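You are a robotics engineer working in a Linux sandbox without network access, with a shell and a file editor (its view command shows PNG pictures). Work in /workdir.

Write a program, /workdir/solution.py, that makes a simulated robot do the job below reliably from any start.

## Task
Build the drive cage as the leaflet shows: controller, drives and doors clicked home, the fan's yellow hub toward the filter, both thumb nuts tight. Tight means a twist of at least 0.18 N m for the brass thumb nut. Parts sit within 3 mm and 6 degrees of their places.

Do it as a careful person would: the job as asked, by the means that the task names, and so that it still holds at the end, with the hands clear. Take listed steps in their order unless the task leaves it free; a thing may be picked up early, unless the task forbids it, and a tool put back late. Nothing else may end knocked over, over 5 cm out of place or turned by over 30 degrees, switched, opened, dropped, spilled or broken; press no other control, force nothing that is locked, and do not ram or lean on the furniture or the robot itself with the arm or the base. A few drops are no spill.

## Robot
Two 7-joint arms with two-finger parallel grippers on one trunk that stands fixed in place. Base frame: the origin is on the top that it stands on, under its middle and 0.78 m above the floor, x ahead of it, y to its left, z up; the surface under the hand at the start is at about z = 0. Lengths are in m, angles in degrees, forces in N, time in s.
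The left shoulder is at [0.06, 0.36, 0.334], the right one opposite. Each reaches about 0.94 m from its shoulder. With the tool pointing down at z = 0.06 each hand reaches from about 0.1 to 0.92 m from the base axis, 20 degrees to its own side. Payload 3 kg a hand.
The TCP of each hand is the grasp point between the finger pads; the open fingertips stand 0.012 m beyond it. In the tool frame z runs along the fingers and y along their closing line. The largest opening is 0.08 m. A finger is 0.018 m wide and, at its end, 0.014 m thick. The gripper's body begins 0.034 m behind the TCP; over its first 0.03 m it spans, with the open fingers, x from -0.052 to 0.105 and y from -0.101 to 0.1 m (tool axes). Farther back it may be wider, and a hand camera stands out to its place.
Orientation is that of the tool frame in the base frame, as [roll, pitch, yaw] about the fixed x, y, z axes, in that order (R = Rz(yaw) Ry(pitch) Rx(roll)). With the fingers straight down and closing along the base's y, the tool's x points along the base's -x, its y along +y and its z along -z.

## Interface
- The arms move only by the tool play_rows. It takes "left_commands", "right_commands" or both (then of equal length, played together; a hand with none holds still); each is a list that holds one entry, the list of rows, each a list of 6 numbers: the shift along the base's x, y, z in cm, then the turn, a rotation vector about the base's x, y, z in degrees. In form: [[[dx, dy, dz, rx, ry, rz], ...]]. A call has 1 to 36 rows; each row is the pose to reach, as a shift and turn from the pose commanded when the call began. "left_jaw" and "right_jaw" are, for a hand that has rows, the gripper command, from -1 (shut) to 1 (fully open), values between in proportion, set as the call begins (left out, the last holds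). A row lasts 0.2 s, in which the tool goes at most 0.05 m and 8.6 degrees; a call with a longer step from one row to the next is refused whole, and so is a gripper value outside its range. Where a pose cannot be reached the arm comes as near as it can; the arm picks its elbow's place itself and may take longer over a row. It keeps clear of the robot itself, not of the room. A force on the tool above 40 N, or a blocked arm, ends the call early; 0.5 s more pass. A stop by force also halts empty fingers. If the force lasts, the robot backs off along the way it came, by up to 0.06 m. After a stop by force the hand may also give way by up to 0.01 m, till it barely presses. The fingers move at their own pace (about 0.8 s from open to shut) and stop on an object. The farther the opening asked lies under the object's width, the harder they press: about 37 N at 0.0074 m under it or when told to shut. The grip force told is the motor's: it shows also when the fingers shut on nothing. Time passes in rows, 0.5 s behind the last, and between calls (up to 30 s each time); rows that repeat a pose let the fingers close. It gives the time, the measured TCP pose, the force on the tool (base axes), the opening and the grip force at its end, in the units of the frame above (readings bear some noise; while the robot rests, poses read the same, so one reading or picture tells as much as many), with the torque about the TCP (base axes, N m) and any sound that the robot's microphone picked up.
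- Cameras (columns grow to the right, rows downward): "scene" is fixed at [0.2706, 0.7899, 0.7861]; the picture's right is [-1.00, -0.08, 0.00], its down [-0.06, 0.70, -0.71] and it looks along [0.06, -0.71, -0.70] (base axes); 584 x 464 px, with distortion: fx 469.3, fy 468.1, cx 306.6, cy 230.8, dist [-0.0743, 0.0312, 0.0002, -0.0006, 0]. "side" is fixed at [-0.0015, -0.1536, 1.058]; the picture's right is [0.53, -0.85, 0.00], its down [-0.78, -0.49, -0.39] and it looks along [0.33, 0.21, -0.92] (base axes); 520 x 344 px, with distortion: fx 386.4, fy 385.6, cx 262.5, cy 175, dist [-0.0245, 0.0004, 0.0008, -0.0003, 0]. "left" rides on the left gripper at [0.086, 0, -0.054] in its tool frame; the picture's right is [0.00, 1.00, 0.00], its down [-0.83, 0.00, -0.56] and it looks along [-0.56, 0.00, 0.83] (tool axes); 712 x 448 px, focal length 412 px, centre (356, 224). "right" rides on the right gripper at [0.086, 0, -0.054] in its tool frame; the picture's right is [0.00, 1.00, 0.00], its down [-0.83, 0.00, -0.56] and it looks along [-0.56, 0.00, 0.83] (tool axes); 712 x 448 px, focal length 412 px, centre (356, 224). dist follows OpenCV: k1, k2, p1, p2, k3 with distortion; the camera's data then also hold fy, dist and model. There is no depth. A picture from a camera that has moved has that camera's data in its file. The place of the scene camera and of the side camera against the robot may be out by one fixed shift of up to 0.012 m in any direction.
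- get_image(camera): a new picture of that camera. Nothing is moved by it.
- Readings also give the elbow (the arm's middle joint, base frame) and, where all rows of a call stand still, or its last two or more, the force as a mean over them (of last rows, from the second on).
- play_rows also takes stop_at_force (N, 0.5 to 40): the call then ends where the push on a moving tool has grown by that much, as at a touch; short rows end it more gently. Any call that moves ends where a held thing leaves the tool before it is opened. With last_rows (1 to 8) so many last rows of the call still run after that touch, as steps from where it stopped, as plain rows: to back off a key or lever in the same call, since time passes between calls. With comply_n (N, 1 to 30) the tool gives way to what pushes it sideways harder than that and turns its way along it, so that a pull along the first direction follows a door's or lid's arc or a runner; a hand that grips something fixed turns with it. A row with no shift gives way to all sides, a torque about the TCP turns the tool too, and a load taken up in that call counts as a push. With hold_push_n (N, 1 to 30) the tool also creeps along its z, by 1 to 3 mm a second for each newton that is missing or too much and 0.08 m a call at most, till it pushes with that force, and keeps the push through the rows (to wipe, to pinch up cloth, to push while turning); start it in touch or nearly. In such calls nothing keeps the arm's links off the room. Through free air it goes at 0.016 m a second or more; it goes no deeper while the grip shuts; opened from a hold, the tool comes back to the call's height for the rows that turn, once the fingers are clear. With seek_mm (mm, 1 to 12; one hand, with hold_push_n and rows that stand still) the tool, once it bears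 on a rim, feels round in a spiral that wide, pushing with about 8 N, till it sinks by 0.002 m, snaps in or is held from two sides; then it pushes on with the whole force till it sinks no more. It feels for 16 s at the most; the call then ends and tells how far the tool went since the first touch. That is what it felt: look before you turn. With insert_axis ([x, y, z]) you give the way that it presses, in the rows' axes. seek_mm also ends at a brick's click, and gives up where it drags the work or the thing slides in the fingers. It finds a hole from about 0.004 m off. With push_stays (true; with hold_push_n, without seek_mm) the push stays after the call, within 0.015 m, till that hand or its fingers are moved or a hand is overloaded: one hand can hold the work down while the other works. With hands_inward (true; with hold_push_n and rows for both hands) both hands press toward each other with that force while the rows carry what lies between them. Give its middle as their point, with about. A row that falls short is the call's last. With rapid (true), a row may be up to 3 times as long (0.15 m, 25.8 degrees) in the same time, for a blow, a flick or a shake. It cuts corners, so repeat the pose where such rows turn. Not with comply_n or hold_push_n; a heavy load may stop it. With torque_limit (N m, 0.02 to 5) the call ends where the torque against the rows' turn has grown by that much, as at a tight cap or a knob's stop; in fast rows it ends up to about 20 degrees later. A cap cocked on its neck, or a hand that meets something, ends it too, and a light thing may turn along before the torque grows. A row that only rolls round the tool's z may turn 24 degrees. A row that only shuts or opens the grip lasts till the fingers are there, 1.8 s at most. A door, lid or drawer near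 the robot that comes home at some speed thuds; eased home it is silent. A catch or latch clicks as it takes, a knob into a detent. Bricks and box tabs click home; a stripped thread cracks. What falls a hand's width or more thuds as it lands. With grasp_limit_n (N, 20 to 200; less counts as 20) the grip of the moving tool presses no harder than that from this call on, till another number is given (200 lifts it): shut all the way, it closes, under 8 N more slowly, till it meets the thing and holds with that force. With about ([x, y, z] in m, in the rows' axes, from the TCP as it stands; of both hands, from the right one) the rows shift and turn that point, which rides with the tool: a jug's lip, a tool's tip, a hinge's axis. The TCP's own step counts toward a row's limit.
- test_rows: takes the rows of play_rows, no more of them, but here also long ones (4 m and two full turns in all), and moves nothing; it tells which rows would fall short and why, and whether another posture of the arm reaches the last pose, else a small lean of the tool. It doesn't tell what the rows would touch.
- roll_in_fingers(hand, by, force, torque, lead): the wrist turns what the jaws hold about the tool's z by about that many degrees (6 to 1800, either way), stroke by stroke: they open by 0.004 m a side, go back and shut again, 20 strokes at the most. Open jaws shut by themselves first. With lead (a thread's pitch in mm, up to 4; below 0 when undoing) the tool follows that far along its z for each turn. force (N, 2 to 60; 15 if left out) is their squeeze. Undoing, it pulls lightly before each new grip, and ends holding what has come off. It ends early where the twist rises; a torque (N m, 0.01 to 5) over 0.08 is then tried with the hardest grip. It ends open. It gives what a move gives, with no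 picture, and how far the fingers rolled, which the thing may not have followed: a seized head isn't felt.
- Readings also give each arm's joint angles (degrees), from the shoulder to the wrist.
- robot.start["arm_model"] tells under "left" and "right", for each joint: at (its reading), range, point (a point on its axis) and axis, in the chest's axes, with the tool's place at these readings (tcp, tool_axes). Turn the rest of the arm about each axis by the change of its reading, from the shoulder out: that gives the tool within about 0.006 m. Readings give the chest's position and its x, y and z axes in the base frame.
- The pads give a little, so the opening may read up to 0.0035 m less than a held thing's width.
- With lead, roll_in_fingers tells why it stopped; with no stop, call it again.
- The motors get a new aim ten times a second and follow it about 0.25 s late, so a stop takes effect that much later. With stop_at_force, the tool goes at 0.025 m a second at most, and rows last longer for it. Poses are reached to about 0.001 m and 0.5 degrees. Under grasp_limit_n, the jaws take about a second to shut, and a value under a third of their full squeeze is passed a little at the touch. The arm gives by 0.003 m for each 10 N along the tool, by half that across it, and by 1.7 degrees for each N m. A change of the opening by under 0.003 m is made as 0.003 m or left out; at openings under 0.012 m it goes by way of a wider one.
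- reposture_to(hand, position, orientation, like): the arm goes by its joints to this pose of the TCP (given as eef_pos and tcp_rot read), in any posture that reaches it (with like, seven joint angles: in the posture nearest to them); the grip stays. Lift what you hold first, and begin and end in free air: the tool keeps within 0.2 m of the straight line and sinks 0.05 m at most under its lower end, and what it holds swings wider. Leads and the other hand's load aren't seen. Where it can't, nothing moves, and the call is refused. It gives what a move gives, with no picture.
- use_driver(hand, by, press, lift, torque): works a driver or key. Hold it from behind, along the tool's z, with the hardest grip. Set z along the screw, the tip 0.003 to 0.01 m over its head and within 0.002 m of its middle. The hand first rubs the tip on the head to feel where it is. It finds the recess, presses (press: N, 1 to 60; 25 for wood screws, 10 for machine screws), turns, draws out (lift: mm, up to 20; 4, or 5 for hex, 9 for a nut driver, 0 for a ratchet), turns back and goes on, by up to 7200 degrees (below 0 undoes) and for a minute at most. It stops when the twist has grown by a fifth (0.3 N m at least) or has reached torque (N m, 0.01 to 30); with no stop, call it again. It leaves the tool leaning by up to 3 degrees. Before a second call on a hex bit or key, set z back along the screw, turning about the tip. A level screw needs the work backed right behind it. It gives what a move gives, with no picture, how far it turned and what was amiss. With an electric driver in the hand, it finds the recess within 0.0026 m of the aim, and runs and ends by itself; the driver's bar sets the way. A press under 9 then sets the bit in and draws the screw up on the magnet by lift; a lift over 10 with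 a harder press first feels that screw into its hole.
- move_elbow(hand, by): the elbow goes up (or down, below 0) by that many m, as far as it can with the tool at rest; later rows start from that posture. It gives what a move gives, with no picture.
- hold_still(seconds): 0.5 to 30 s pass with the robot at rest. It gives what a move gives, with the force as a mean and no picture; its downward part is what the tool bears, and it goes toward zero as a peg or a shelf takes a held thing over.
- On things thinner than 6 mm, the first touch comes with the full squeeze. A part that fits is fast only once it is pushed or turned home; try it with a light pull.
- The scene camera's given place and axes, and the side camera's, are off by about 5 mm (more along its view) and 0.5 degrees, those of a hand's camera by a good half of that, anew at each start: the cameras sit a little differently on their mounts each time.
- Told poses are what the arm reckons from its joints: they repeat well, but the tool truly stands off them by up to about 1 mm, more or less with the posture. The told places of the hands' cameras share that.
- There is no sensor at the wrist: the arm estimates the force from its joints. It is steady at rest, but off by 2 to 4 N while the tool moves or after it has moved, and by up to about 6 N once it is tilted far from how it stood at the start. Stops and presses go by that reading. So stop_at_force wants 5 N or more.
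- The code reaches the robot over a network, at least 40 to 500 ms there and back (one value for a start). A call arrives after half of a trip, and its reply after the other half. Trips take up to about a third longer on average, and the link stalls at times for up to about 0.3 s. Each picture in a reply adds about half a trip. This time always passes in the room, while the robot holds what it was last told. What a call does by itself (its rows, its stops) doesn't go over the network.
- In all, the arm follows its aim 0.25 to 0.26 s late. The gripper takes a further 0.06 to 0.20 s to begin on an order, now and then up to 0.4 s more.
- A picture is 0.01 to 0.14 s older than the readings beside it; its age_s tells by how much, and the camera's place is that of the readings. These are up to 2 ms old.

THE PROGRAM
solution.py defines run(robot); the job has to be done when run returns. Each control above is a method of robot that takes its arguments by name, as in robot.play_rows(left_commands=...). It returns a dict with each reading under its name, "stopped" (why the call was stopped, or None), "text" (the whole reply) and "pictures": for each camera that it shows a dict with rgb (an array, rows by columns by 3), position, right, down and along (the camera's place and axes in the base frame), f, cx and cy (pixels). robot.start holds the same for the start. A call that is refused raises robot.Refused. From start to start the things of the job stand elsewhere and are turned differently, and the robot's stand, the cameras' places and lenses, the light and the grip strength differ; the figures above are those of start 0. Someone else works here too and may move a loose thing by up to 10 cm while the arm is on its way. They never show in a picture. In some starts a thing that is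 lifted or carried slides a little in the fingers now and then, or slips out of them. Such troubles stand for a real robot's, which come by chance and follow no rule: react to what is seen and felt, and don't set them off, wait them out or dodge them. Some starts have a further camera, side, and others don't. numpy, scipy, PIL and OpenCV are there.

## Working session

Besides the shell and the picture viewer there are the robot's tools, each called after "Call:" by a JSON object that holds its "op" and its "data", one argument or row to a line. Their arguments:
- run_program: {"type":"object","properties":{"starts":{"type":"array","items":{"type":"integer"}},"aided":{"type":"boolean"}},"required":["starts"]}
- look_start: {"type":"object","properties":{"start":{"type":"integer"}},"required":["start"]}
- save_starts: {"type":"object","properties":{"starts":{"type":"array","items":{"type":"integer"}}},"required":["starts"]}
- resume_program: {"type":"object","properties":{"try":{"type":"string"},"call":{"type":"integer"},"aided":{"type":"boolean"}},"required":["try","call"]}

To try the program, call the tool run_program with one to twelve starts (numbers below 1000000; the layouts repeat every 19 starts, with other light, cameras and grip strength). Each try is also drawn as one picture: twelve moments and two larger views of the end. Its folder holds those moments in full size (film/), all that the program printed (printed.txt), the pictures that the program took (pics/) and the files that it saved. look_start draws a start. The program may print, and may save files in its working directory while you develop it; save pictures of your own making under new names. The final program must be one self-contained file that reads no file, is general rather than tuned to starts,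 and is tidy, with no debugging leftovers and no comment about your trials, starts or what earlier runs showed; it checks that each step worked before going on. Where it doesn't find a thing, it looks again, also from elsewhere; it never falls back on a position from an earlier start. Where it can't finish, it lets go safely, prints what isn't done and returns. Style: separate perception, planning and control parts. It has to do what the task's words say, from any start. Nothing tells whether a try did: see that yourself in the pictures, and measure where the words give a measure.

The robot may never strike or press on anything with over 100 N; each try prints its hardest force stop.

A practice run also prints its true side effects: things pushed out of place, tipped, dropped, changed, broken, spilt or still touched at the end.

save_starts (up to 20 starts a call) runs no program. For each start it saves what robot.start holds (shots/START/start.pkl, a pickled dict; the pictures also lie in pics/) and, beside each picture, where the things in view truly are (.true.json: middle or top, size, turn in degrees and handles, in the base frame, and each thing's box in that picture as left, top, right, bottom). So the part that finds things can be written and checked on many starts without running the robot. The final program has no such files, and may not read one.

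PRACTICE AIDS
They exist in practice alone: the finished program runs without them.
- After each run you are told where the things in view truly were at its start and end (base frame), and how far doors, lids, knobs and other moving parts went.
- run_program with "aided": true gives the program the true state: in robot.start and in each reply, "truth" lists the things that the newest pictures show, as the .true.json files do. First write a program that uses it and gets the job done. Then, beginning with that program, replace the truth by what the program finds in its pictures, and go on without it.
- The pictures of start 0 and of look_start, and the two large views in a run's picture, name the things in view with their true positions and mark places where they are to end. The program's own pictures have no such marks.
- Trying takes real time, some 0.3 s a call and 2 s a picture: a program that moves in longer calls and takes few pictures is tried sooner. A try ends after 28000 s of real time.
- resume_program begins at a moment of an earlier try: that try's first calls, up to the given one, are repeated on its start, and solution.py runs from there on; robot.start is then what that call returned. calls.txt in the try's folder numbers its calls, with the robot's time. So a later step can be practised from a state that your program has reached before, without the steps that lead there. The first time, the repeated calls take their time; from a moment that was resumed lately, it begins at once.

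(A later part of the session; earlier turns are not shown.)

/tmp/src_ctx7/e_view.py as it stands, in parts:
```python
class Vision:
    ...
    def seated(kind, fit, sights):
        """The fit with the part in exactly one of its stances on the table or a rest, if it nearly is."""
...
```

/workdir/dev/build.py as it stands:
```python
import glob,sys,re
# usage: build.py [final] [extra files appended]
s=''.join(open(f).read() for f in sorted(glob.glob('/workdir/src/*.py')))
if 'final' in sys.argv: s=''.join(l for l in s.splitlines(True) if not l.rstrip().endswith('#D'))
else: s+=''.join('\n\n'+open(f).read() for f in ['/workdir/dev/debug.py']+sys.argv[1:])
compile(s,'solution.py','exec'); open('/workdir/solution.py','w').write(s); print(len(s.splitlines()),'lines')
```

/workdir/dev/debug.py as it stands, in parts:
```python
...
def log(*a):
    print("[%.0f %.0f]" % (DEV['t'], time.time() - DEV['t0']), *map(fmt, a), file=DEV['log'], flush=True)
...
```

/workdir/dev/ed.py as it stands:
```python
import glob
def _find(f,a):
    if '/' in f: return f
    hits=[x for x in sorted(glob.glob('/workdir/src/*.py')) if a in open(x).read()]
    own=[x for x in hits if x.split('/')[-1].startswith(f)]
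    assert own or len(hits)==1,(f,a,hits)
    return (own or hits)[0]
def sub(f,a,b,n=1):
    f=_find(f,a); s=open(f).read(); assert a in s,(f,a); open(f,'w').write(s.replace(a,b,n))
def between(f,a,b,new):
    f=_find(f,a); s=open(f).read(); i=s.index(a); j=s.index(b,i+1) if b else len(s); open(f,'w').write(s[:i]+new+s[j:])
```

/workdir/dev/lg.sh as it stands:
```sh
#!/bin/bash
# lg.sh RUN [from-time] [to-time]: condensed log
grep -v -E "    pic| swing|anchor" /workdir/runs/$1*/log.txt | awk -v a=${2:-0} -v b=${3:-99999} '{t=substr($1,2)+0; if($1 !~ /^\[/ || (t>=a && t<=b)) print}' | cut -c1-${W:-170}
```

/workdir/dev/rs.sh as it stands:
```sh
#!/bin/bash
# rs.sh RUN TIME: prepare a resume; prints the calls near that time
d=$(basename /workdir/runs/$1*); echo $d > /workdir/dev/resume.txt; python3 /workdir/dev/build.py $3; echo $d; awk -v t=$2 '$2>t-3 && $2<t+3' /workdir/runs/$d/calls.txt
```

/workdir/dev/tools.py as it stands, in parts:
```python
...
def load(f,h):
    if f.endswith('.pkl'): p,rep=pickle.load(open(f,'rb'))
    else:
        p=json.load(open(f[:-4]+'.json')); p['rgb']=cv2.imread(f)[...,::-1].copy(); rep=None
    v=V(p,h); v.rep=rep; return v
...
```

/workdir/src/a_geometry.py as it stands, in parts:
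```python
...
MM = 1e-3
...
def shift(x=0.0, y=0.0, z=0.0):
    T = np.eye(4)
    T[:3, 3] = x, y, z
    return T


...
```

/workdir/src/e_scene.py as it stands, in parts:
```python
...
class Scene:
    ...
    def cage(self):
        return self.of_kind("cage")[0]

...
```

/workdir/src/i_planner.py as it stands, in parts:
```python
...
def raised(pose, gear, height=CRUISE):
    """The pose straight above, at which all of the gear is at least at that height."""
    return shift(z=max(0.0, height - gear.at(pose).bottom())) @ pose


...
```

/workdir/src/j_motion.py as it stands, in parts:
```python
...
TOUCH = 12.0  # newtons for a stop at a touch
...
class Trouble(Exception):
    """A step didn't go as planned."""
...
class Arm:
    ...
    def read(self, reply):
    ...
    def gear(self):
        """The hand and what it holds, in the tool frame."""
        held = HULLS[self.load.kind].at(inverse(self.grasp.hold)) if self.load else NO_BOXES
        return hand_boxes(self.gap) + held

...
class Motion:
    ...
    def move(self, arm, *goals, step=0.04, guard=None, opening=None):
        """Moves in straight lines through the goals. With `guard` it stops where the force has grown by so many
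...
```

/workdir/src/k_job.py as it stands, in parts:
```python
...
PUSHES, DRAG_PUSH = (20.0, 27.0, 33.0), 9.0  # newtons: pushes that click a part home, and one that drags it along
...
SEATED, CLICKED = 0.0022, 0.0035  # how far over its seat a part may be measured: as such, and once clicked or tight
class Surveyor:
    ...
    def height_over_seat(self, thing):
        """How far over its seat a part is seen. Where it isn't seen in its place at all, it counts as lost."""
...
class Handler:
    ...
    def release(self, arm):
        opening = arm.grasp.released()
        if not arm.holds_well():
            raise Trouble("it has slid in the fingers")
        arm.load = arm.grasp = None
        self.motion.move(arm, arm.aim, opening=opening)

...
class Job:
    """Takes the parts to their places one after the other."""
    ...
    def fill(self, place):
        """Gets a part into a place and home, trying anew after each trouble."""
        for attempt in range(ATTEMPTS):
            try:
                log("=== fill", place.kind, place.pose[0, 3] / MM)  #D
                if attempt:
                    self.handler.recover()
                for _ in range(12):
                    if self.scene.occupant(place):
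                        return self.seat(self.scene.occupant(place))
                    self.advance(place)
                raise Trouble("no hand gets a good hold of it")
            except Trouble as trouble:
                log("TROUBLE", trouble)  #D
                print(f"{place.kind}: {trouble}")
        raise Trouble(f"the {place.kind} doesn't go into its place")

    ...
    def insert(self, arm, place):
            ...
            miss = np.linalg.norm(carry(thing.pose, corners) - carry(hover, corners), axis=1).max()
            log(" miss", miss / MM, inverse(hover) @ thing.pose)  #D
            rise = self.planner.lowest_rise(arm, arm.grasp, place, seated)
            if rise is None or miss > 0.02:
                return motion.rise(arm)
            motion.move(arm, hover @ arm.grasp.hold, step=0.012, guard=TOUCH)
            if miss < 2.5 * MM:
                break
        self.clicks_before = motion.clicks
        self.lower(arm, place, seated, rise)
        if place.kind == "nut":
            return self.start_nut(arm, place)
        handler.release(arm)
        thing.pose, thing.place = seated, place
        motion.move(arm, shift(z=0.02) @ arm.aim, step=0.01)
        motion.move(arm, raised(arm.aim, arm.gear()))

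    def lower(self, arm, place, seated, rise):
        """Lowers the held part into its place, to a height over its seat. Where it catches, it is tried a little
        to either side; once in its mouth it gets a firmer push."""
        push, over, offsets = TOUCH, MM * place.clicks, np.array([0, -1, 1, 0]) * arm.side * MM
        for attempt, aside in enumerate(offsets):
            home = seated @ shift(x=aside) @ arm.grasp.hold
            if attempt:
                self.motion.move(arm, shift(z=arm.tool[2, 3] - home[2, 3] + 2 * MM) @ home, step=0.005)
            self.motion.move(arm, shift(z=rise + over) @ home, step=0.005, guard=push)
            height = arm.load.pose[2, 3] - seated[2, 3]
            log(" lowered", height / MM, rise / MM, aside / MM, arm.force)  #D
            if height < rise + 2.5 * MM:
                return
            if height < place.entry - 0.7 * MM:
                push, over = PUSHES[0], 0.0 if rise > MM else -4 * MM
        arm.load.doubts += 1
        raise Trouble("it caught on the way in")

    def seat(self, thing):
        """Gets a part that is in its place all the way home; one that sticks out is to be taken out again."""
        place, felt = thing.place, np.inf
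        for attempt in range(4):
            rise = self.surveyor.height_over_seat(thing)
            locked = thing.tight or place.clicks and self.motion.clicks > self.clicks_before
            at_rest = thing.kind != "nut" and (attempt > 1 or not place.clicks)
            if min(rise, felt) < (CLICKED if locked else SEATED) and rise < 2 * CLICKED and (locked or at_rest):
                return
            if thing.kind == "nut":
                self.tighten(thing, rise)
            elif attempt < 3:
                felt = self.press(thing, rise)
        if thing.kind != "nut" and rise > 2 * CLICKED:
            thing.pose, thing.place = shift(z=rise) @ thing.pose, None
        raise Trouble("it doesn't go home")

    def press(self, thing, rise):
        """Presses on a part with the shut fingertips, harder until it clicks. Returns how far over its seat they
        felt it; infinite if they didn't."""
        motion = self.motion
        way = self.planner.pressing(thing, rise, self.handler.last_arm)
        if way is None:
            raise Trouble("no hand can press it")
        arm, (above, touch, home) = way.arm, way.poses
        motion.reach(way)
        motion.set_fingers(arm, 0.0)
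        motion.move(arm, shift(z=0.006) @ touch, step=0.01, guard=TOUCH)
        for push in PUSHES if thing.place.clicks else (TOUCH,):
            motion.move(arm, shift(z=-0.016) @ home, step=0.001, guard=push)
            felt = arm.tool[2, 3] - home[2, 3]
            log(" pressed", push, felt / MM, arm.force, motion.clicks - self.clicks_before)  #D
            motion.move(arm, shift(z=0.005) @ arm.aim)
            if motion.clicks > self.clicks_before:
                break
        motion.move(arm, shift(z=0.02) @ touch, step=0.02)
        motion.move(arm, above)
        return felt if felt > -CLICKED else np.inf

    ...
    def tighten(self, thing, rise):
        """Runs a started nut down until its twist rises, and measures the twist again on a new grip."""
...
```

```bash
cd /workdir && cat > /tmp/e1.py <<'EOF'
exec(open('/workdir/dev/ed.py').read())
between('k_', '''    def lower(self, arm, place, seated, rise):''', '''    def press(self, thing, rise):''', '''    def lower(self, arm, place, seated, rise):
        """Lowers the held part into its place, to a height over its seat. Where it catches, it is tried a little
        to either side; once in its mouth it gets a firmer push. A door that is well in its mouth slides in alone."""
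        push, over, offsets = TOUCH, MM * place.clicks, np.array([0, -1, -2, 1, 0]) * arm.side * MM
        for attempt, aside in enumerate(offsets):
            home = seated @ shift(x=aside) @ arm.grasp.hold
            if attempt:
                self.motion.move(arm, shift(z=arm.tool[2, 3] - home[2, 3] + 2 * MM) @ home, step=0.005)
            self.motion.move(arm, shift(z=rise + over) @ home, step=0.005, guard=push)
            height = arm.load.pose[2, 3] - seated[2, 3]
            log(" lowered", height / MM, rise / MM, aside / MM, arm.force)  #D
            if height < rise + 2.5 * MM or attempt and place.kind == "door" and height < place.entry - 1.8 * MM:
                return
            if height < place.entry - 0.7 * MM:
                push, over = PUSHES[0], 0.0 if rise > MM else -4 * MM
        arm.load.doubts += 1
        raise Trouble("it caught on the way in")

    def seat(self, thing):
        """Gets a part that is in its place all the way home; one that sticks out is to be taken out again."""
        felt = np.inf
        for attempt in range(4):
            rise = self.surveyor.height_over_seat(thing)
            if self.is_home(thing, rise, felt, attempt):
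                return
            if attempt == 3 or thing.kind == "door" and CLICKED < felt < np.inf:
                break
            if thing.kind == "nut":
                self.tighten(thing, rise)
            else:
                felt = self.press(thing, rise)
        if thing.kind == "door" or thing.kind != "nut" and rise > 2 * CLICKED:
            thing.pose, thing.place = shift(z=rise) @ thing.pose, None
        raise Trouble("it doesn't go home")

    def is_home(self, thing, seen, felt, presses):
        """Judges by a part's click or twist, and by how far over its seat it was seen and felt. A part that should
        click and hasn't been heard to must have stayed on its seat under the hardest pushes."""
        if thing.tight or thing.place.clicks and self.motion.clicks > self.clicks_before:
            return min(seen, felt) < CLICKED and seen < 2 * CLICKED
        if thing.place.clicks:
            return presses > 1 and felt < 0.8 * SEATED and seen < CLICKED
        return thing.kind != "nut" and min(seen, felt) < SEATED and seen < 2 * CLICKED

''')
sub('k_', '''        self.clicks_before = motion.clicks
        self.lower(''', '''        self.lower(''')
sub('k_', '''        """Gets a part into a place and home, trying anew after each trouble."""
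''', '''        """Gets a part into a place and home, trying anew after each trouble."""
        self.clicks_before = self.motion.clicks
''')
EOF
python3 /tmp/e1.py; cat > dev/x_release.py <<'EOF'
def _b(self):
    arm = next(a for a in self.arms if a.load); thing = arm.load; place = self.places[self.done]
    self.handler.release(arm)
    thing.pose, thing.place = self.scene.cage.pose @ place.pose, place
    self.motion.move(arm, shift(z=0.02) @ arm.aim, step=0.01)
    self.motion.move(arm, raised(arm.aim, arm.gear()))
    self.fill(place)
    raise SystemExit
Job.build = _b
Job.finish = lambda self: None
EOF
dev/rs.sh 044_start28 663 dev/x_release.py | head -2
```

```text
3161 lines
044_start28
```

Call:
{"op": "resume_program", "data": {
  "try": "044_start28",
  "call": 387,
  "aided": true
}}

```text
start 28: the program ran to its end; ended at 745 s after 55 calls; force stops 1, the hardest at 40 N; side effects: none; picture: runs/047_start28/film.png
truly, at the start (base frame, m): cage fan middle [0.231, -0.291, 0.043], turned -87.0 degrees; dust filter middle [0.361, 0.409, 0.072], turned -98.0 degrees; lock bar middle [0.36, -0.205, 0.019], turned -90.0 degrees; slim drive middle [0.338, 0.255, 0.058], turned -98.0 degrees; slim drive middle [0.343, 0.285, 0.058], turned -98.0 degrees; slim drive middle [0.347, 0.314, 0.058], turned -98.0 degrees; slim drive middle [0.351, 0.344, 0.058], turned -98.0 degrees; bay door middle [0.134, -0.098, 0.011], turned 0.0 degrees; bay door middle [0.388, 0.1, 0.011], turned 51.0 degrees; bay door middle [0.433, -0.225, 0.011], turned 87.0 degrees; bay door middle [0.131, -0.023, 0.011], turned -60.0 degrees; brass thumb nut middle [0.464, -0.175, 0.007], turned 111.0 degrees; brass thumb nut middle [0.397, -0.028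, 0.007], turned 98.0 degrees; controller board middle [0.356, 0.373, 0.063], turned -98.0 degrees; drive cage leaflet middle [0.557, 0.077, 0.133], turned -93.0 degrees; drive rest middle [0.35, 0.332, 0.014], turned -98.0 degrees
truly, at the end (base frame, m): cage fan middle [0.241, 0.028, 0.097], turned -90.0 degrees; dust filter middle [0.241, 0.0, 0.084], turned -90.0 degrees; lock bar middle [0.36, -0.205, 0.019], turned -90.0 degrees; slim drive middle [0.24, 0.082, 0.07], turned -90.0 degrees; slim drive middle [0.24, 0.058, 0.07], turned -90.0 degrees; slim drive middle [0.24, 0.106, 0.07], turned -90.0 degrees; slim drive middle [0.24, 0.13, 0.07], turned -90.0 degrees; bay door middle [0.134, -0.098, 0.011], turned 0.0 degrees; bay door middle [0.24, 0.13, 0.136], turned -90.0 degrees; bay door middle [0.24, 0.106, 0.136], turned -90.0 degrees; bay door middle [0.131, -0.023, 0.011], turned -60.0 degrees; brass thumb nut middle [0.464, -0.175, 0.007], turned 111.0 degrees; brass thumb nut middle [0.397, -0.028, 0.007], turned 98.0 degrees; controller board middle [0.24, 0.153, 0.075], turned -90.0 degrees; drive cage frame middle [0.24, 0.08, 0.083], turned -90.0 degrees; drive rest middle [0.35, 0.332, 0.014], turned -98.0 degrees
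door: it doesn't go home
real time 43 s, robot 745 s, 14 pictures
```

```bash
cd /workdir && W=170 dev/lg.sh 047_start28
```

```text
[663 0] resumed at 663.40 663.40
[667 1] === fill door -26.00
[667 3]  check (0.6714746105859924, 161) <0.8 0.2 2.1|-4.0 0.8 2.1>
[667 3]       truth door err [-1.2  1.9 -2.7] yaw -86.0 tilt 5
[680 8]    ! play_rows stopped in row 12 (right hand): FORCE (line)  [ 1.7  0.5 -1.3] [0.3 0.5 1.4]
[680 8]  pressed 20.00 5.22 [0.3 0.5 1.4] 0
[685 10]    ! play_rows stopped in row 16 (right hand): FORCE (line)  [ 1.1  0.1 -1.7] [0.9 0.9 2.8]
[685 10]  pressed 27.00 5.22 [0.9 0.9 2.8] 0
[690 12]    ! play_rows stopped in row 18 (right hand): FORCE (line)  [ 1.2  0.2 -1.9] [-0.1  0.1  0.3]
[690 12]  pressed 33.00 4.02 [-0.1  0.1  0.3] 0
[693 14]  check (0.9208686643158503, 126) <0.2 0.0 1.0|-0.4 1.0 0.7>
[693 14]       truth door err [-0.2 -0.1 -0.7] yaw -90.0 tilt 0
[693 14] TROUBLE it doesn't go home
[693 14] === fill door -26.00
[696 16] pick door left <239.8 105.9 137.3|-0.0 -0.0 -90.0> hold <0.0 -18.0 15.0|180.0 -15.0 180.0> 0.04
[704 19] track door 0.98 109 <0.6 -0.3 0.2|-0.9 -0.6 -0.1>
[704 19]       truth door err [-0.4 -0.7  0.6] yaw -90.0 tilt 0
[707 21] track door 0.99 209 <0.0 0.3 -0.4|0.3 -0.6 0.1>
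[707 21]       truth door err [-0.1 -0.7  0.1] yaw -90.0 tilt 0
[713 22]  grip 31.10 32.00 [ 0.8  1.  -0.6]
[719 25]  observer <295.1 -54.6 326.6|-179.9 20.6 -70.2>
[719 29]  held 0.74 166 <-0.5 -0.2 0.1|1.6 3.2 -0.3>
[719 29]       truth door err [-0.6  0.3  0.1] yaw -90.0 tilt 1
[726 34]  held 0.60 70 <0.4 0.1 -0.2|0.3 -0.2 0.5>
[726 34]       truth door err [-1.  -0.1 -0. ] yaw -90.0 tilt 2
[726 34]  miss 1.45 <1.0 0.1 -0.1|0.5 -0.1 0.5>
[730 35]  lowered 1.14 0.00 0.00 [ 2.1  0.5 -0.1]
[733 38]  check (0.789400550757618, 170) <0.2 0.4 0.9|-0.5 -1.1 -0.1>
[733 38]       truth door err [-1.2 -0.1 -0.7] yaw -90.0 tilt 0
[742 41]    ! play_rows stopped in row 14 (left hand): the force on the tool passed its limit at 40 N (the readings are from after the stop); the commanded pose is now th
[742 41]  pressed 20.00 -0.28 [1.8 0.8 0.9] 1
[745 43]  check (0.8716068176885975, 182) <-0.4 0.2 -0.3|-0.4 0.2 0.2>
[745 43]       truth door err [-0.2 -0.1  0.3] yaw -90.0 tilt 0
```

```bash
cd /workdir && cat > /tmp/e1.py <<'EOF'
exec(open('/workdir/dev/ed.py').read())
sub('k_', '''            if attempt == 3 or thing.kind == "door" and CLICKED < felt < np.inf:
                break
            if thing.kind == "nut":
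                self.tighten(thing, rise)
            else:
''', '''            if thing.kind == "nut":
                self.tighten(thing, rise)
            elif attempt < 3:
''')
EOF
python3 /tmp/e1.py; W=200 dev/lg.sh 044_start32 420 470; for r in 29 50 52 32; do echo == $r; grep -A7 "TROUBLE.*left the tool" runs/044_start$r/log.txt | grep -v " pic \| swing\|TROUBLE\|===" | cut -c1-130; done
```

```text
[428 652] track fan 0.65 70 <0.7 1.3 -0.1|-0.1 -0.1 -0.1>
[433 653] track fan 0.83 179 <0.0 -0.4 -0.0|-0.0 0.0 -0.0>
[437 654]    ! play_rows  {'left hand out of reach, approached as far as the arm can': "row 1 (row 1: the arm would meet the robot's body; short by 0.005 m and 0.0 degrees)"} [-0.3  1.8  0.4] [-0.1 -0
[437 654] TROUBLE the left arm fell short
[437 654] === fill fan 52.00
[441 686] pick fan left <193.0 -248.2 42.9|-0.0 0.0 -121.1> hold <0.0 0.0 30.0|-180.0 -44.0 -90.0> 0.03
[460 692] track fan 0.69 70 <0.5 0.8 0.1|0.0 -0.0 -0.2>
[464 693] track fan 0.76 159 <-0.4 -0.1 -0.0|0.0 0.0 0.2>
== 29
[196 442] found drive 0.23 <369.1 269.8 65.9|-1.1 1.6 -123.6>
[196 447] track drive 0.49 220 <-0.4 -1.5 -0.1|-1.7 0.6 -0.2>
== 50
[906 943] found door 0.78 <467.2 -379.3 12.3|-0.5 -35.0 21.0>
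[906 944] track door 0.98 334 <0.7 0.1 1.3|0.4 0.0 -0.3>
--
[1031 1018] found nut 0.59 <525.6 -204.2 6.2|0.8 0.1 0.2>
[1031 1018] track nut 0.97 146 <-0.1 -0.1 0.3|-0.8 -0.1 -1.2>
[1031 1023] pick nut right <525.5 -204.3 6.5|0.0 0.0 -1.0> hold <0.0 0.0 7.5|180.0 0.0 -150.0> 0.04
--
[1062 1038] found nut 0.60 <523.7 -204.5 6.6|1.1 -0.2 -5.4>
[1062 1038] track nut 0.96 148 <0.0 -0.1 -0.1|-1.1 0.1 -0.9>
== 52
[871 910] found door 0.74 <458.4 240.7 8.1|-179.1 -65.4 33.5>
[871 910] track door 0.98 324 <1.3 -0.4 -1.0|0.2 -0.4 -0.5>
== 32
[218 469]  anchor left 0.74 1064 <-0.2 -0.0 0.1|0.0 -0.0 0.0>
[218 470]  anchor right 0.71 484 <-0.5 0.4 -0.0|-0.1 0.1 -0.1>
[218 470]  check (0.9563987207332277, 209) <-0.6 -0.2 0.7|-0.4 0.3 0.4>
```

```bash
cd /workdir && python3 dev/build.py; du -sh runs; df -h /workdir | tail -1
```

```text
3147 lines
11G	runs
/dev/vda        252G   13G   69G  16% /
```

Call:
{"op": "run_program", "data": {
  "starts": [54,55,56,38,58,59,41],
  "aided": false
}}

```text
start 54: the program ran to its end; ended at 1781 s after 673 calls; force stops 0; side effects: none; picture: runs/048_start54/film.png
truly, at the start (base frame, m): cage fan middle [0.335, -0.348, 0.043], turned -85.0 degrees; dust filter middle [0.224, 0.407, 0.072], turned -78.0 degrees; lock bar middle [0.474, -0.221, 0.019], turned -87.0 degrees; slim drive middle [0.257, 0.255, 0.058], turned -78.0 degrees; slim drive middle [0.251, 0.284, 0.058], turned -78.0 degrees; slim drive middle [0.244, 0.313, 0.058], turned -78.0 degrees; slim drive middle [0.238, 0.343, 0.058], turned -78.0 degrees; bay door middle [0.458, -0.06, 0.011], turned -98.0 degrees; bay door middle [0.247, 0.0, 0.011], turned 161.0 degrees; bay door middle [0.273, -0.424, 0.011], turned -28.0 degrees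; bay door middle [0.195, -0.137, 0.011], turned 83.0 degrees; brass thumb nut middle [0.434, -0.317, 0.015], turned -96.0 degrees; brass thumb nut middle [0.197, -0.08, 0.007], turned -37.0 degrees; controller board middle [0.232, 0.371, 0.063], turned -78.0 degrees; drive cage leaflet middle [0.712, 0.058, 0.133], turned -91.0 degrees; drive cage frame middle [0.34, 0.03, 0.083], turned -90.0 degrees
truly, at the end (base frame, m): cage fan middle [0.34, -0.023, 0.097], turned -90.0 degrees; dust filter middle [0.34, -0.05, 0.084], turned -90.0 degrees; lock bar middle [0.362, 0.03, 0.139], turned -90.0 degrees; slim drive middle [0.34, 0.08, 0.07], turned -90.0 degrees; slim drive middle [0.34, 0.056, 0.07], turned -90.0 degrees; slim drive middle [0.34, 0.008, 0.07], turned -90.0 degrees; slim drive middle [0.34, 0.032, 0.07], turned -90.0 degrees; bay door middle [0.34, 0.032, 0.136], turned -90.0 degrees; bay door middle [0.34, 0.08, 0.136], turned -90.0 degrees; bay door middle [0.34, 0.008, 0.136], turned -90.0 degrees; bay door middle [0.34, 0.056, 0.136], turned -90.0 degrees; brass thumb nut middle [0.362, -0.07, 0.15], turned -33.0 degrees; brass thumb nut middle [0.362, 0.13, 0.15], turned 30.0 degrees; controller board middle [0.34, 0.103, 0.075], turned -90.0 degrees; bay door rest middle [0.328, -0.271, 0.01], turned -85.0 degrees
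door: there is no free way for the left arm
door: the fingers didn't close on it
door: it isn't where it was
nut: it isn't where it was
The drive cage is built.
real time 1197 s, robot 1781 s, 182 pictures

start 55: the program ran to its end; ended at 1607 s after 658 calls; force stops 0; side effects: none; picture: runs/048_start55/film.png
truly, at the start (base frame, m): cage fan middle [0.31, -0.347, 0.043], turned -82.0 degrees; dust filter middle [0.241, 0.384, 0.072], turned -91.0 degrees; lock bar middle [0.451, -0.284, 0.019], turned -92.0 degrees; slim drive middle [0.239, 0.228, 0.058], turned -91.0 degrees; slim drive middle [0.239, 0.258, 0.058], turned -91.0 degrees; slim drive middle [0.24, 0.288, 0.058], turned -91.0 degrees; slim drive middle [0.24, 0.318, 0.058], turned -91.0 degrees; bay door middle [0.467, 0.083, 0.011], turned 171.0 degrees; bay door middle [0.219, 0.059, 0.011], turned -115.0 degrees; bay door middle [0.274, -0.212, 0.02], turned 99.0 degrees; bay door middle [0.473, -0.097, 0.011], turned -94.0 degrees; brass thumb nut middle [0.25, -0.123, 0.007], turned -78.0 degrees; brass thumb nut middle [0.52, -0.163, 0.007], turned -91.0 degrees; controller board middle [0.241, 0.348, 0.063], turned -91.0 degrees; drive cage leaflet middle [0.685, 0.005, 0.133], turned -93.0 degrees; lock bar rest middle [0.431, -0.284, 0.008], turned -92.0 degrees
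truly, at the end (base frame, m): cage fan middle [0.34, -0.022, 0.097], turned -90.0 degrees; dust filter middle [0.34, -0.05, 0.084], turned -90.0 degrees; lock bar middle [0.362, 0.03, 0.139], turned -90.0 degrees; slim drive middle [0.34, 0.056, 0.07], turned -90.0 degrees; slim drive middle [0.34, 0.08, 0.07], turned -90.0 degrees; slim drive middle [0.34, 0.032, 0.07], turned -90.0 degrees; slim drive middle [0.34, 0.008, 0.07], turned -90.0 degrees; bay door middle [0.34, 0.008, 0.136], turned -90.0 degrees; bay door middle [0.34, 0.056, 0.136], turned -90.0 degrees; bay door middle [0.34, 0.032, 0.136], turned -90.0 degrees; bay door middle [0.34, 0.08, 0.136], turned -90.0 degrees; brass thumb nut middle [0.362, -0.07, 0.15], turned -63.0 degrees; brass thumb nut middle [0.362, 0.13, 0.15], turned -122.0 degrees; controller board middle [0.34, 0.103, 0.075], turned -90.0 degrees; lock bar rest middle [0.431, -0.284, 0.008], turned -92.0 degrees
door: it isn't where it was
The drive cage is built.
real time 1164 s, robot 1607 s, 175 pictures

start 56: the program ran to its end; ended at 1528 s after 629 calls; force stops 0; side effects: none; picture: runs/048_start56/film.png
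truly, at the start (base frame, m): cage fan middle [0.254, -0.346, 0.043], turned -95.0 degrees; dust filter middle [0.336, 0.34, 0.072], turned -53.0 degrees; lock bar middle [0.46, -0.255, 0.019], turned -90.0 degrees; slim drive middle [0.431, 0.216, 0.058], turned -53.0 degrees; slim drive middle [0.413, 0.24, 0.058], turned -53.0 degrees; slim drive middle [0.394, 0.264, 0.058], turned -53.0 degrees; slim drive middle [0.376, 0.288, 0.058], turned -53.0 degrees; bay door middle [0.528, -0.15, 0.011], turned -157.0 degrees; bay door middle [0.465, 0.064, 0.011], turned 174.0 degrees; bay door middle [0.551, -0.244, 0.011], turned -75.0 degrees; bay door middle [0.157, -0.052, 0.011], turned 125.0 degrees; brass thumb nut middle [0.302, -0.434, 0.007], turned -23.0 degrees; brass thumb nut middle [0.434, -0.105, 0.007], turned -142.0 degrees; controller board middle [0.358, 0.311, 0.063], turned -53.0 degrees; drive cage leaflet middle [0.652, 0.143, 0.133], turned -90.0 degrees; lock bar rest middle [0.44, -0.255, 0.008], turned -90.0 degrees
truly, at the end (base frame, m): cage fan middle [0.34, -0.022, 0.097], turned -90.0 degrees; dust filter middle [0.34, -0.05, 0.084], turned -90.0 degrees; lock bar middle [0.362, 0.03, 0.139], turned -90.0 degrees; slim drive middle [0.34, 0.056, 0.07], turned -90.0 degrees; slim drive middle [0.34, 0.08, 0.07], turned -90.0 degrees; slim drive middle [0.34, 0.032, 0.07], turned -90.0 degrees; slim drive middle [0.34, 0.008, 0.07], turned -90.0 degrees; bay door middle [0.34, 0.056, 0.136], turned -90.0 degrees; bay door middle [0.34, 0.032, 0.136], turned -90.0 degrees; bay door middle [0.34, 0.08, 0.136], turned -90.0 degrees; bay door middle [0.34, 0.008, 0.136], turned -90.0 degrees; brass thumb nut middle [0.362, -0.07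, 0.15], turned -20.0 degrees; brass thumb nut middle [0.362, 0.13, 0.15], turned -145.0 degrees; controller board middle [0.34, 0.103, 0.075], turned -90.0 degrees; drive rest middle [0.383, 0.278, 0.014], turned -53.0 degrees; lock bar rest middle [0.44, -0.255, 0.008], turned -90.0 degrees
The drive cage is built.
real time 1104 s, robot 1528 s, 172 pictures

start 38: the program ran to its end; ended at 1626 s after 611 calls; force stops 1, the hardest at 40 N; side effects: none; picture: runs/048_start38/film.png
truly, at the start (base frame, m): cage fan middle [0.305, -0.248, 0.043], turned -73.0 degrees; dust filter middle [0.377, 0.467, 0.072], turned -97.0 degrees; lock bar middle [0.463, -0.129, 0.019], turned -96.0 degrees; slim drive middle [0.358, 0.312, 0.058], turned -97.0 degrees; slim drive middle [0.362, 0.342, 0.058], turned -97.0 degrees; slim drive middle [0.365, 0.371, 0.058], turned -97.0 degrees; slim drive middle [0.369, 0.401, 0.058], turned -97.0 degrees; bay door middle [0.512, 0.17, 0.011], turned -63.0 degrees; bay door middle [0.229, 0.133, 0.011], turned 138.0 degrees; bay door middle [0.232, -0.307, 0.011], turned 63.0 degrees; bay door middle [0.466, 0.066, 0.011], turned -8.0 degrees; brass thumb nut middle [0.179, 0.045, 0.007], turned -82.0 degrees; brass thumb nut middle [0.532, -0.161, 0.007], turned -49.0 degrees; controller board middle [0.373, 0.43, 0.063], turned -97.0 degrees; drive cage leaflet middle [0.695, 0.067, 0.133], turned -89.0 degrees; lock bar rest middle [0.443, -0.126, 0.008], turned -96.0 degrees
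truly, at the end (base frame, m): cage fan middle [0.34, 0.078, 0.097], turned -90.0 degrees; dust filter middle [0.34, 0.049, 0.084], turned -90.0 degrees; lock bar middle [0.362, 0.13, 0.139], turned -90.0 degrees; slim drive middle [0.34, 0.108, 0.07], turned -90.0 degrees; slim drive middle [0.34, 0.132, 0.07], turned -90.0 degrees; slim drive middle [0.34, 0.156, 0.07], turned -90.0 degrees; slim drive middle [0.34, 0.18, 0.07], turned -90.0 degrees; bay door middle [0.34, 0.132, 0.136], turned -90.0 degrees; bay door middle [0.34, 0.108, 0.136], turned -90.0 degrees; bay door middle [0.34, 0.156, 0.136], turned -90.0 degrees; bay door middle [0.34, 0.18, 0.136], turned -90.0 degrees; brass thumb nut middle [0.362, 0.03, 0.15], turned -86.0 degrees; brass thumb nut middle [0.362, 0.23, 0.15], turned -64.0 degrees; controller board middle [0.34, 0.203, 0.075], turned -90.0 degrees; drive rest middle [0.367, 0.389, 0.014], turned -97.0 degrees
The drive cage is built.
real time 1115 s, robot 1626 s, 168 pictures

start 58: the program ran to its end; ended at 1504 s after 634 calls; force stops 1, the hardest at 40 N; side effects: none; picture: runs/048_start58/film.png
truly, at the start (base frame, m): cage fan middle [0.277, -0.179, 0.043], turned -92.0 degrees; dust filter middle [0.337, 0.574, 0.072], turned -106.0 degrees; lock bar middle [0.41, -0.105, 0.019], turned -90.0 degrees; slim drive middle [0.294, 0.424, 0.058], turned -106.0 degrees; slim drive middle [0.302, 0.453, 0.058], turned -106.0 degrees; slim drive middle [0.31, 0.482, 0.058], turned -106.0 degrees; slim drive middle [0.318, 0.511, 0.058], turned -106.0 degrees; bay door middle [0.565, -0.01, 0.011], turned -155.0 degrees; bay door middle [0.417, 0.232, 0.011], turned -55.0 degrees; bay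 door middle [0.188, -0.089, 0.011], turned 173.0 degrees; bay door middle [0.188, 0.066, 0.011], turned -179.0 degrees; brass thumb nut middle [0.468, 0.127, 0.007], turned 16.0 degrees; brass thumb nut middle [0.135, -0.235, 0.007], turned 66.0 degrees; controller board middle [0.327, 0.539, 0.063], turned -106.0 degrees; drive cage leaflet middle [0.651, 0.276, 0.133], turned -91.0 degrees; drive rest middle [0.315, 0.499, 0.014], turned -106.0 degrees
truly, at the end (base frame, m): cage fan middle [0.29, 0.128, 0.097], turned -90.0 degrees; dust filter middle [0.291, 0.099, 0.084], turned -90.0 degrees; lock bar middle [0.312, 0.18, 0.139], turned -90.0 degrees; slim drive middle [0.29, 0.158, 0.07], turned -90.0 degrees; slim drive middle [0.29, 0.182, 0.07], turned -90.0 degrees; slim drive middle [0.29, 0.23, 0.07], turned -90.0 degrees; slim drive middle [0.29, 0.206, 0.07], turned -90.0 degrees; bay door middle [0.29, 0.23, 0.136], turned -90.0 degrees; bay door middle [0.29, 0.206, 0.136], turned -90.0 degrees; bay door middle [0.29, 0.182, 0.136], turned -90.0 degrees; bay door middle [0.29, 0.158, 0.136], turned -90.0 degrees; brass thumb nut middle [0.312, 0.28, 0.15], turned -8.0 degrees; brass thumb nut middle [0.312, 0.08, 0.15], turned 74.0 degrees; controller board middle [0.29, 0.253, 0.075], turned -90.0 degrees; drive rest middle [0.315, 0.499, 0.014], turned -106.0 degrees; drive cage leaflet middle [0.651, 0.276, 0.133], turned -91.0 degrees
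The drive cage is built.
real time 1083 s, robot 1504 s, 172 pictures

start 59: the program ran to its end; ended at 1591 s after 654 calls; force stops 0; side effects: none; picture: runs/048_start59/film.png
truly, at the start (base frame, m): cage fan middle [0.315, -0.328, 0.043], turned -90.0 degrees; dust filter middle [0.257, 0.396, 0.072], turned -96.0 degrees; lock bar middle [0.458, -0.297, 0.019], turned -88.0 degrees; slim drive middle [0.241, 0.241, 0.058], turned -96.0 degrees; slim drive middle [0.244, 0.271, 0.058], turned -96.0 degrees; slim drive middle [0.247, 0.3, 0.058], turned -96.0 degrees; slim drive middle [0.25, 0.33, 0.058], turned -96.0 degrees; bay door middle [0.233, -0.01, 0.011], turned -96.0 degrees; bay door middle [0.5, -0.073, 0.011], turned 108.0 degrees; bay door middle [0.355, -0.42, 0.011], turned 168.0 degrees; bay door middle [0.193, -0.245, 0.011], turned -90.0 degrees; brass thumb nut middle [0.528, -0.255, 0.007], turned -36.0 degrees; brass thumb nut middle [0.331, -0.113, 0.007], turned 52.0 degrees; controller board middle [0.253, 0.36, 0.063], turned -96.0 degrees; lock bar rest middle [0.438, -0.298, 0.008], turned -88.0 degrees; bay door rest middle [0.315, -0.25, 0.01], turned -90.0 degrees
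truly, at the end (base frame, m): cage fan middle [0.34, -0.022, 0.097], turned -90.0 degrees; dust filter middle [0.34, -0.05, 0.084], turned -90.0 degrees; lock bar middle [0.362, 0.03, 0.139], turned -90.0 degrees; slim drive middle [0.34, 0.032, 0.07], turned -90.0 degrees; slim drive middle [0.34, 0.008, 0.07], turned -90.0 degrees; slim drive middle [0.34, 0.08, 0.07], turned -90.0 degrees; slim drive middle [0.34, 0.056, 0.07], turned -90.0 degrees; bay door middle [0.34, 0.08, 0.136], turned -90.0 degrees; bay door middle [0.34, 0.056, 0.136], turned -90.0 degrees; bay door middle [0.34, 0.032, 0.136], turned -90.0 degrees; bay door middle [0.34, 0.008, 0.136], turned -90.0 degrees; brass thumb nut middle [0.362, 0.13, 0.15], turned -24.0 degrees; brass thumb nut middle [0.362, -0.07, 0.15], turned 78.0 degrees; controller board middle [0.34, 0.103, 0.075], turned -90.0 degrees; lock bar rest middle [0.438, -0.298, 0.008], turned -88.0 degrees
The drive cage is built.
real time 1158 s, robot 1591 s, 174 pictures

start 41: the program ran to its end; ended at 1419 s after 623 calls; force stops 1, the hardest at 40 N; side effects: none; picture: runs/048_start41/film.png
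truly, at the start (base frame, m): cage fan middle [0.281, -0.347, 0.043], turned -86.0 degrees; dust filter middle [0.35, 0.294, 0.072], turned -55.0 degrees; lock bar middle [0.41, -0.305, 0.019], turned -90.0 degrees; slim drive middle [0.441, 0.167, 0.058], turned -55.0 degrees; slim drive middle [0.423, 0.191, 0.058], turned -55.0 degrees; slim drive middle [0.406, 0.216, 0.058], turned -55.0 degrees; slim drive middle [0.388, 0.24, 0.058], turned -55.0 degrees; bay door middle [0.481, -0.281, 0.011], turned 97.0 degrees; bay door middle [0.138, -0.066, 0.011], turned 7.0 degrees; bay door middle [0.174, -0.249, 0.013], turned 130.0 degrees; bay door middle [0.065, -0.09, 0.011], turned -131.0 degrees; brass thumb nut middle [0.228, -0.436, 0.007], turned 76.0 degrees; brass thumb nut middle [0.485, -0.228, 0.007], turned 30.0 degrees; controller board middle [0.371, 0.264, 0.063], turned -55.0 degrees; drive cage leaflet middle [0.657, 0.051, 0.133], turned -94.0 degrees; lock bar rest middle [0.39, -0.305, 0.008], turned -90.0 degrees
truly, at the end (base frame, m): cage fan middle [0.29, -0.072, 0.097], turned -90.0 degrees; dust filter middle [0.29, -0.1, 0.084], turned -90.0 degrees; lock bar middle [0.312, -0.02, 0.139], turned -90.0 degrees; slim drive middle [0.29, 0.006, 0.07], turned -90.0 degrees; slim drive middle [0.29, 0.03, 0.07], turned -90.0 degrees; slim drive middle [0.29, -0.018, 0.07], turned -90.0 degrees; slim drive middle [0.29, -0.042, 0.07], turned -90.0 degrees; bay door middle [0.29, 0.03, 0.136], turned -90.0 degrees; bay door middle [0.29, 0.006, 0.136], turned -90.0 degrees; bay door middle [0.29, -0.018, 0.136], turned -90.0 degrees; bay door middle [0.29, -0.042, 0.136], turned -90.0 degrees; brass thumb nut middle [0.312, -0.12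, 0.15], turned 121.0 degrees; brass thumb nut middle [0.312, 0.08, 0.15], turned 27.0 degrees; controller board middle [0.29, 0.053, 0.075], turned -90.0 degrees; lock bar rest middle [0.39, -0.305, 0.008], turned -90.0 degrees; beeper middle [0.33, 0.584, 0.017], turned -90.0 degrees
The drive cage is built.
real time 1139 s, robot 1419 s, 168 pictures
```

```bash
cd /workdir; ls; ls dev src; wc -l src/*; ls -d tries/* 2>/dev/null | tail -20; ls -d */ 
```

```text
dev
pics
runs
shots
solution.py
src
start0
v
dev:
ba.py
base.py
build.py
cal0.pkl
debug.py
ed.py
exp.py
fingers.pkl
lg.sh
lib.py
loc_cases.txt
mkstates.py
mont.py
mount0.pkl
par.sh
resume.txt
rs.sh
sim.py
sim_more.py
st_lower.py
states
t_check.py
t_checks.py
t_final.py
t_fing.py
t_fing2.py
t_flip.py
t_held.py
t_loc.py
t_mount.py
t_odd.py
t_plan.py
t_polish.py
t_survey.py
t_track.py
t_tracks.py
tools.py
truth.py
unused.py
why.py
x_drop.py
x_release.py
x_survey.py
x_two.py

src:
a_geometry.py
b_shapes.py
c_edges.py
d_search.py
d_tumbled.py
e_scene.py
e_view.py
f_kinematics.py
g_clearance.py
h_grasps.py
i_planner.py
j_motion.py
k_job.py
   290 src/a_geometry.py
   112 src/b_shapes.py
   239 src/c_edges.py
   224 src/d_search.py
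   132 src/d_tumbled.py
   223 src/e_scene.py
   164 src/e_view.py
   110 src/f_kinematics.py
    64 src/g_clearance.py
   173 src/h_grasps.py
   515 src/i_planner.py
   268 src/j_motion.py
   555 src/k_job.py
  3069 total
dev/
pics/
runs/
shots/
src/
start0/
v/
```

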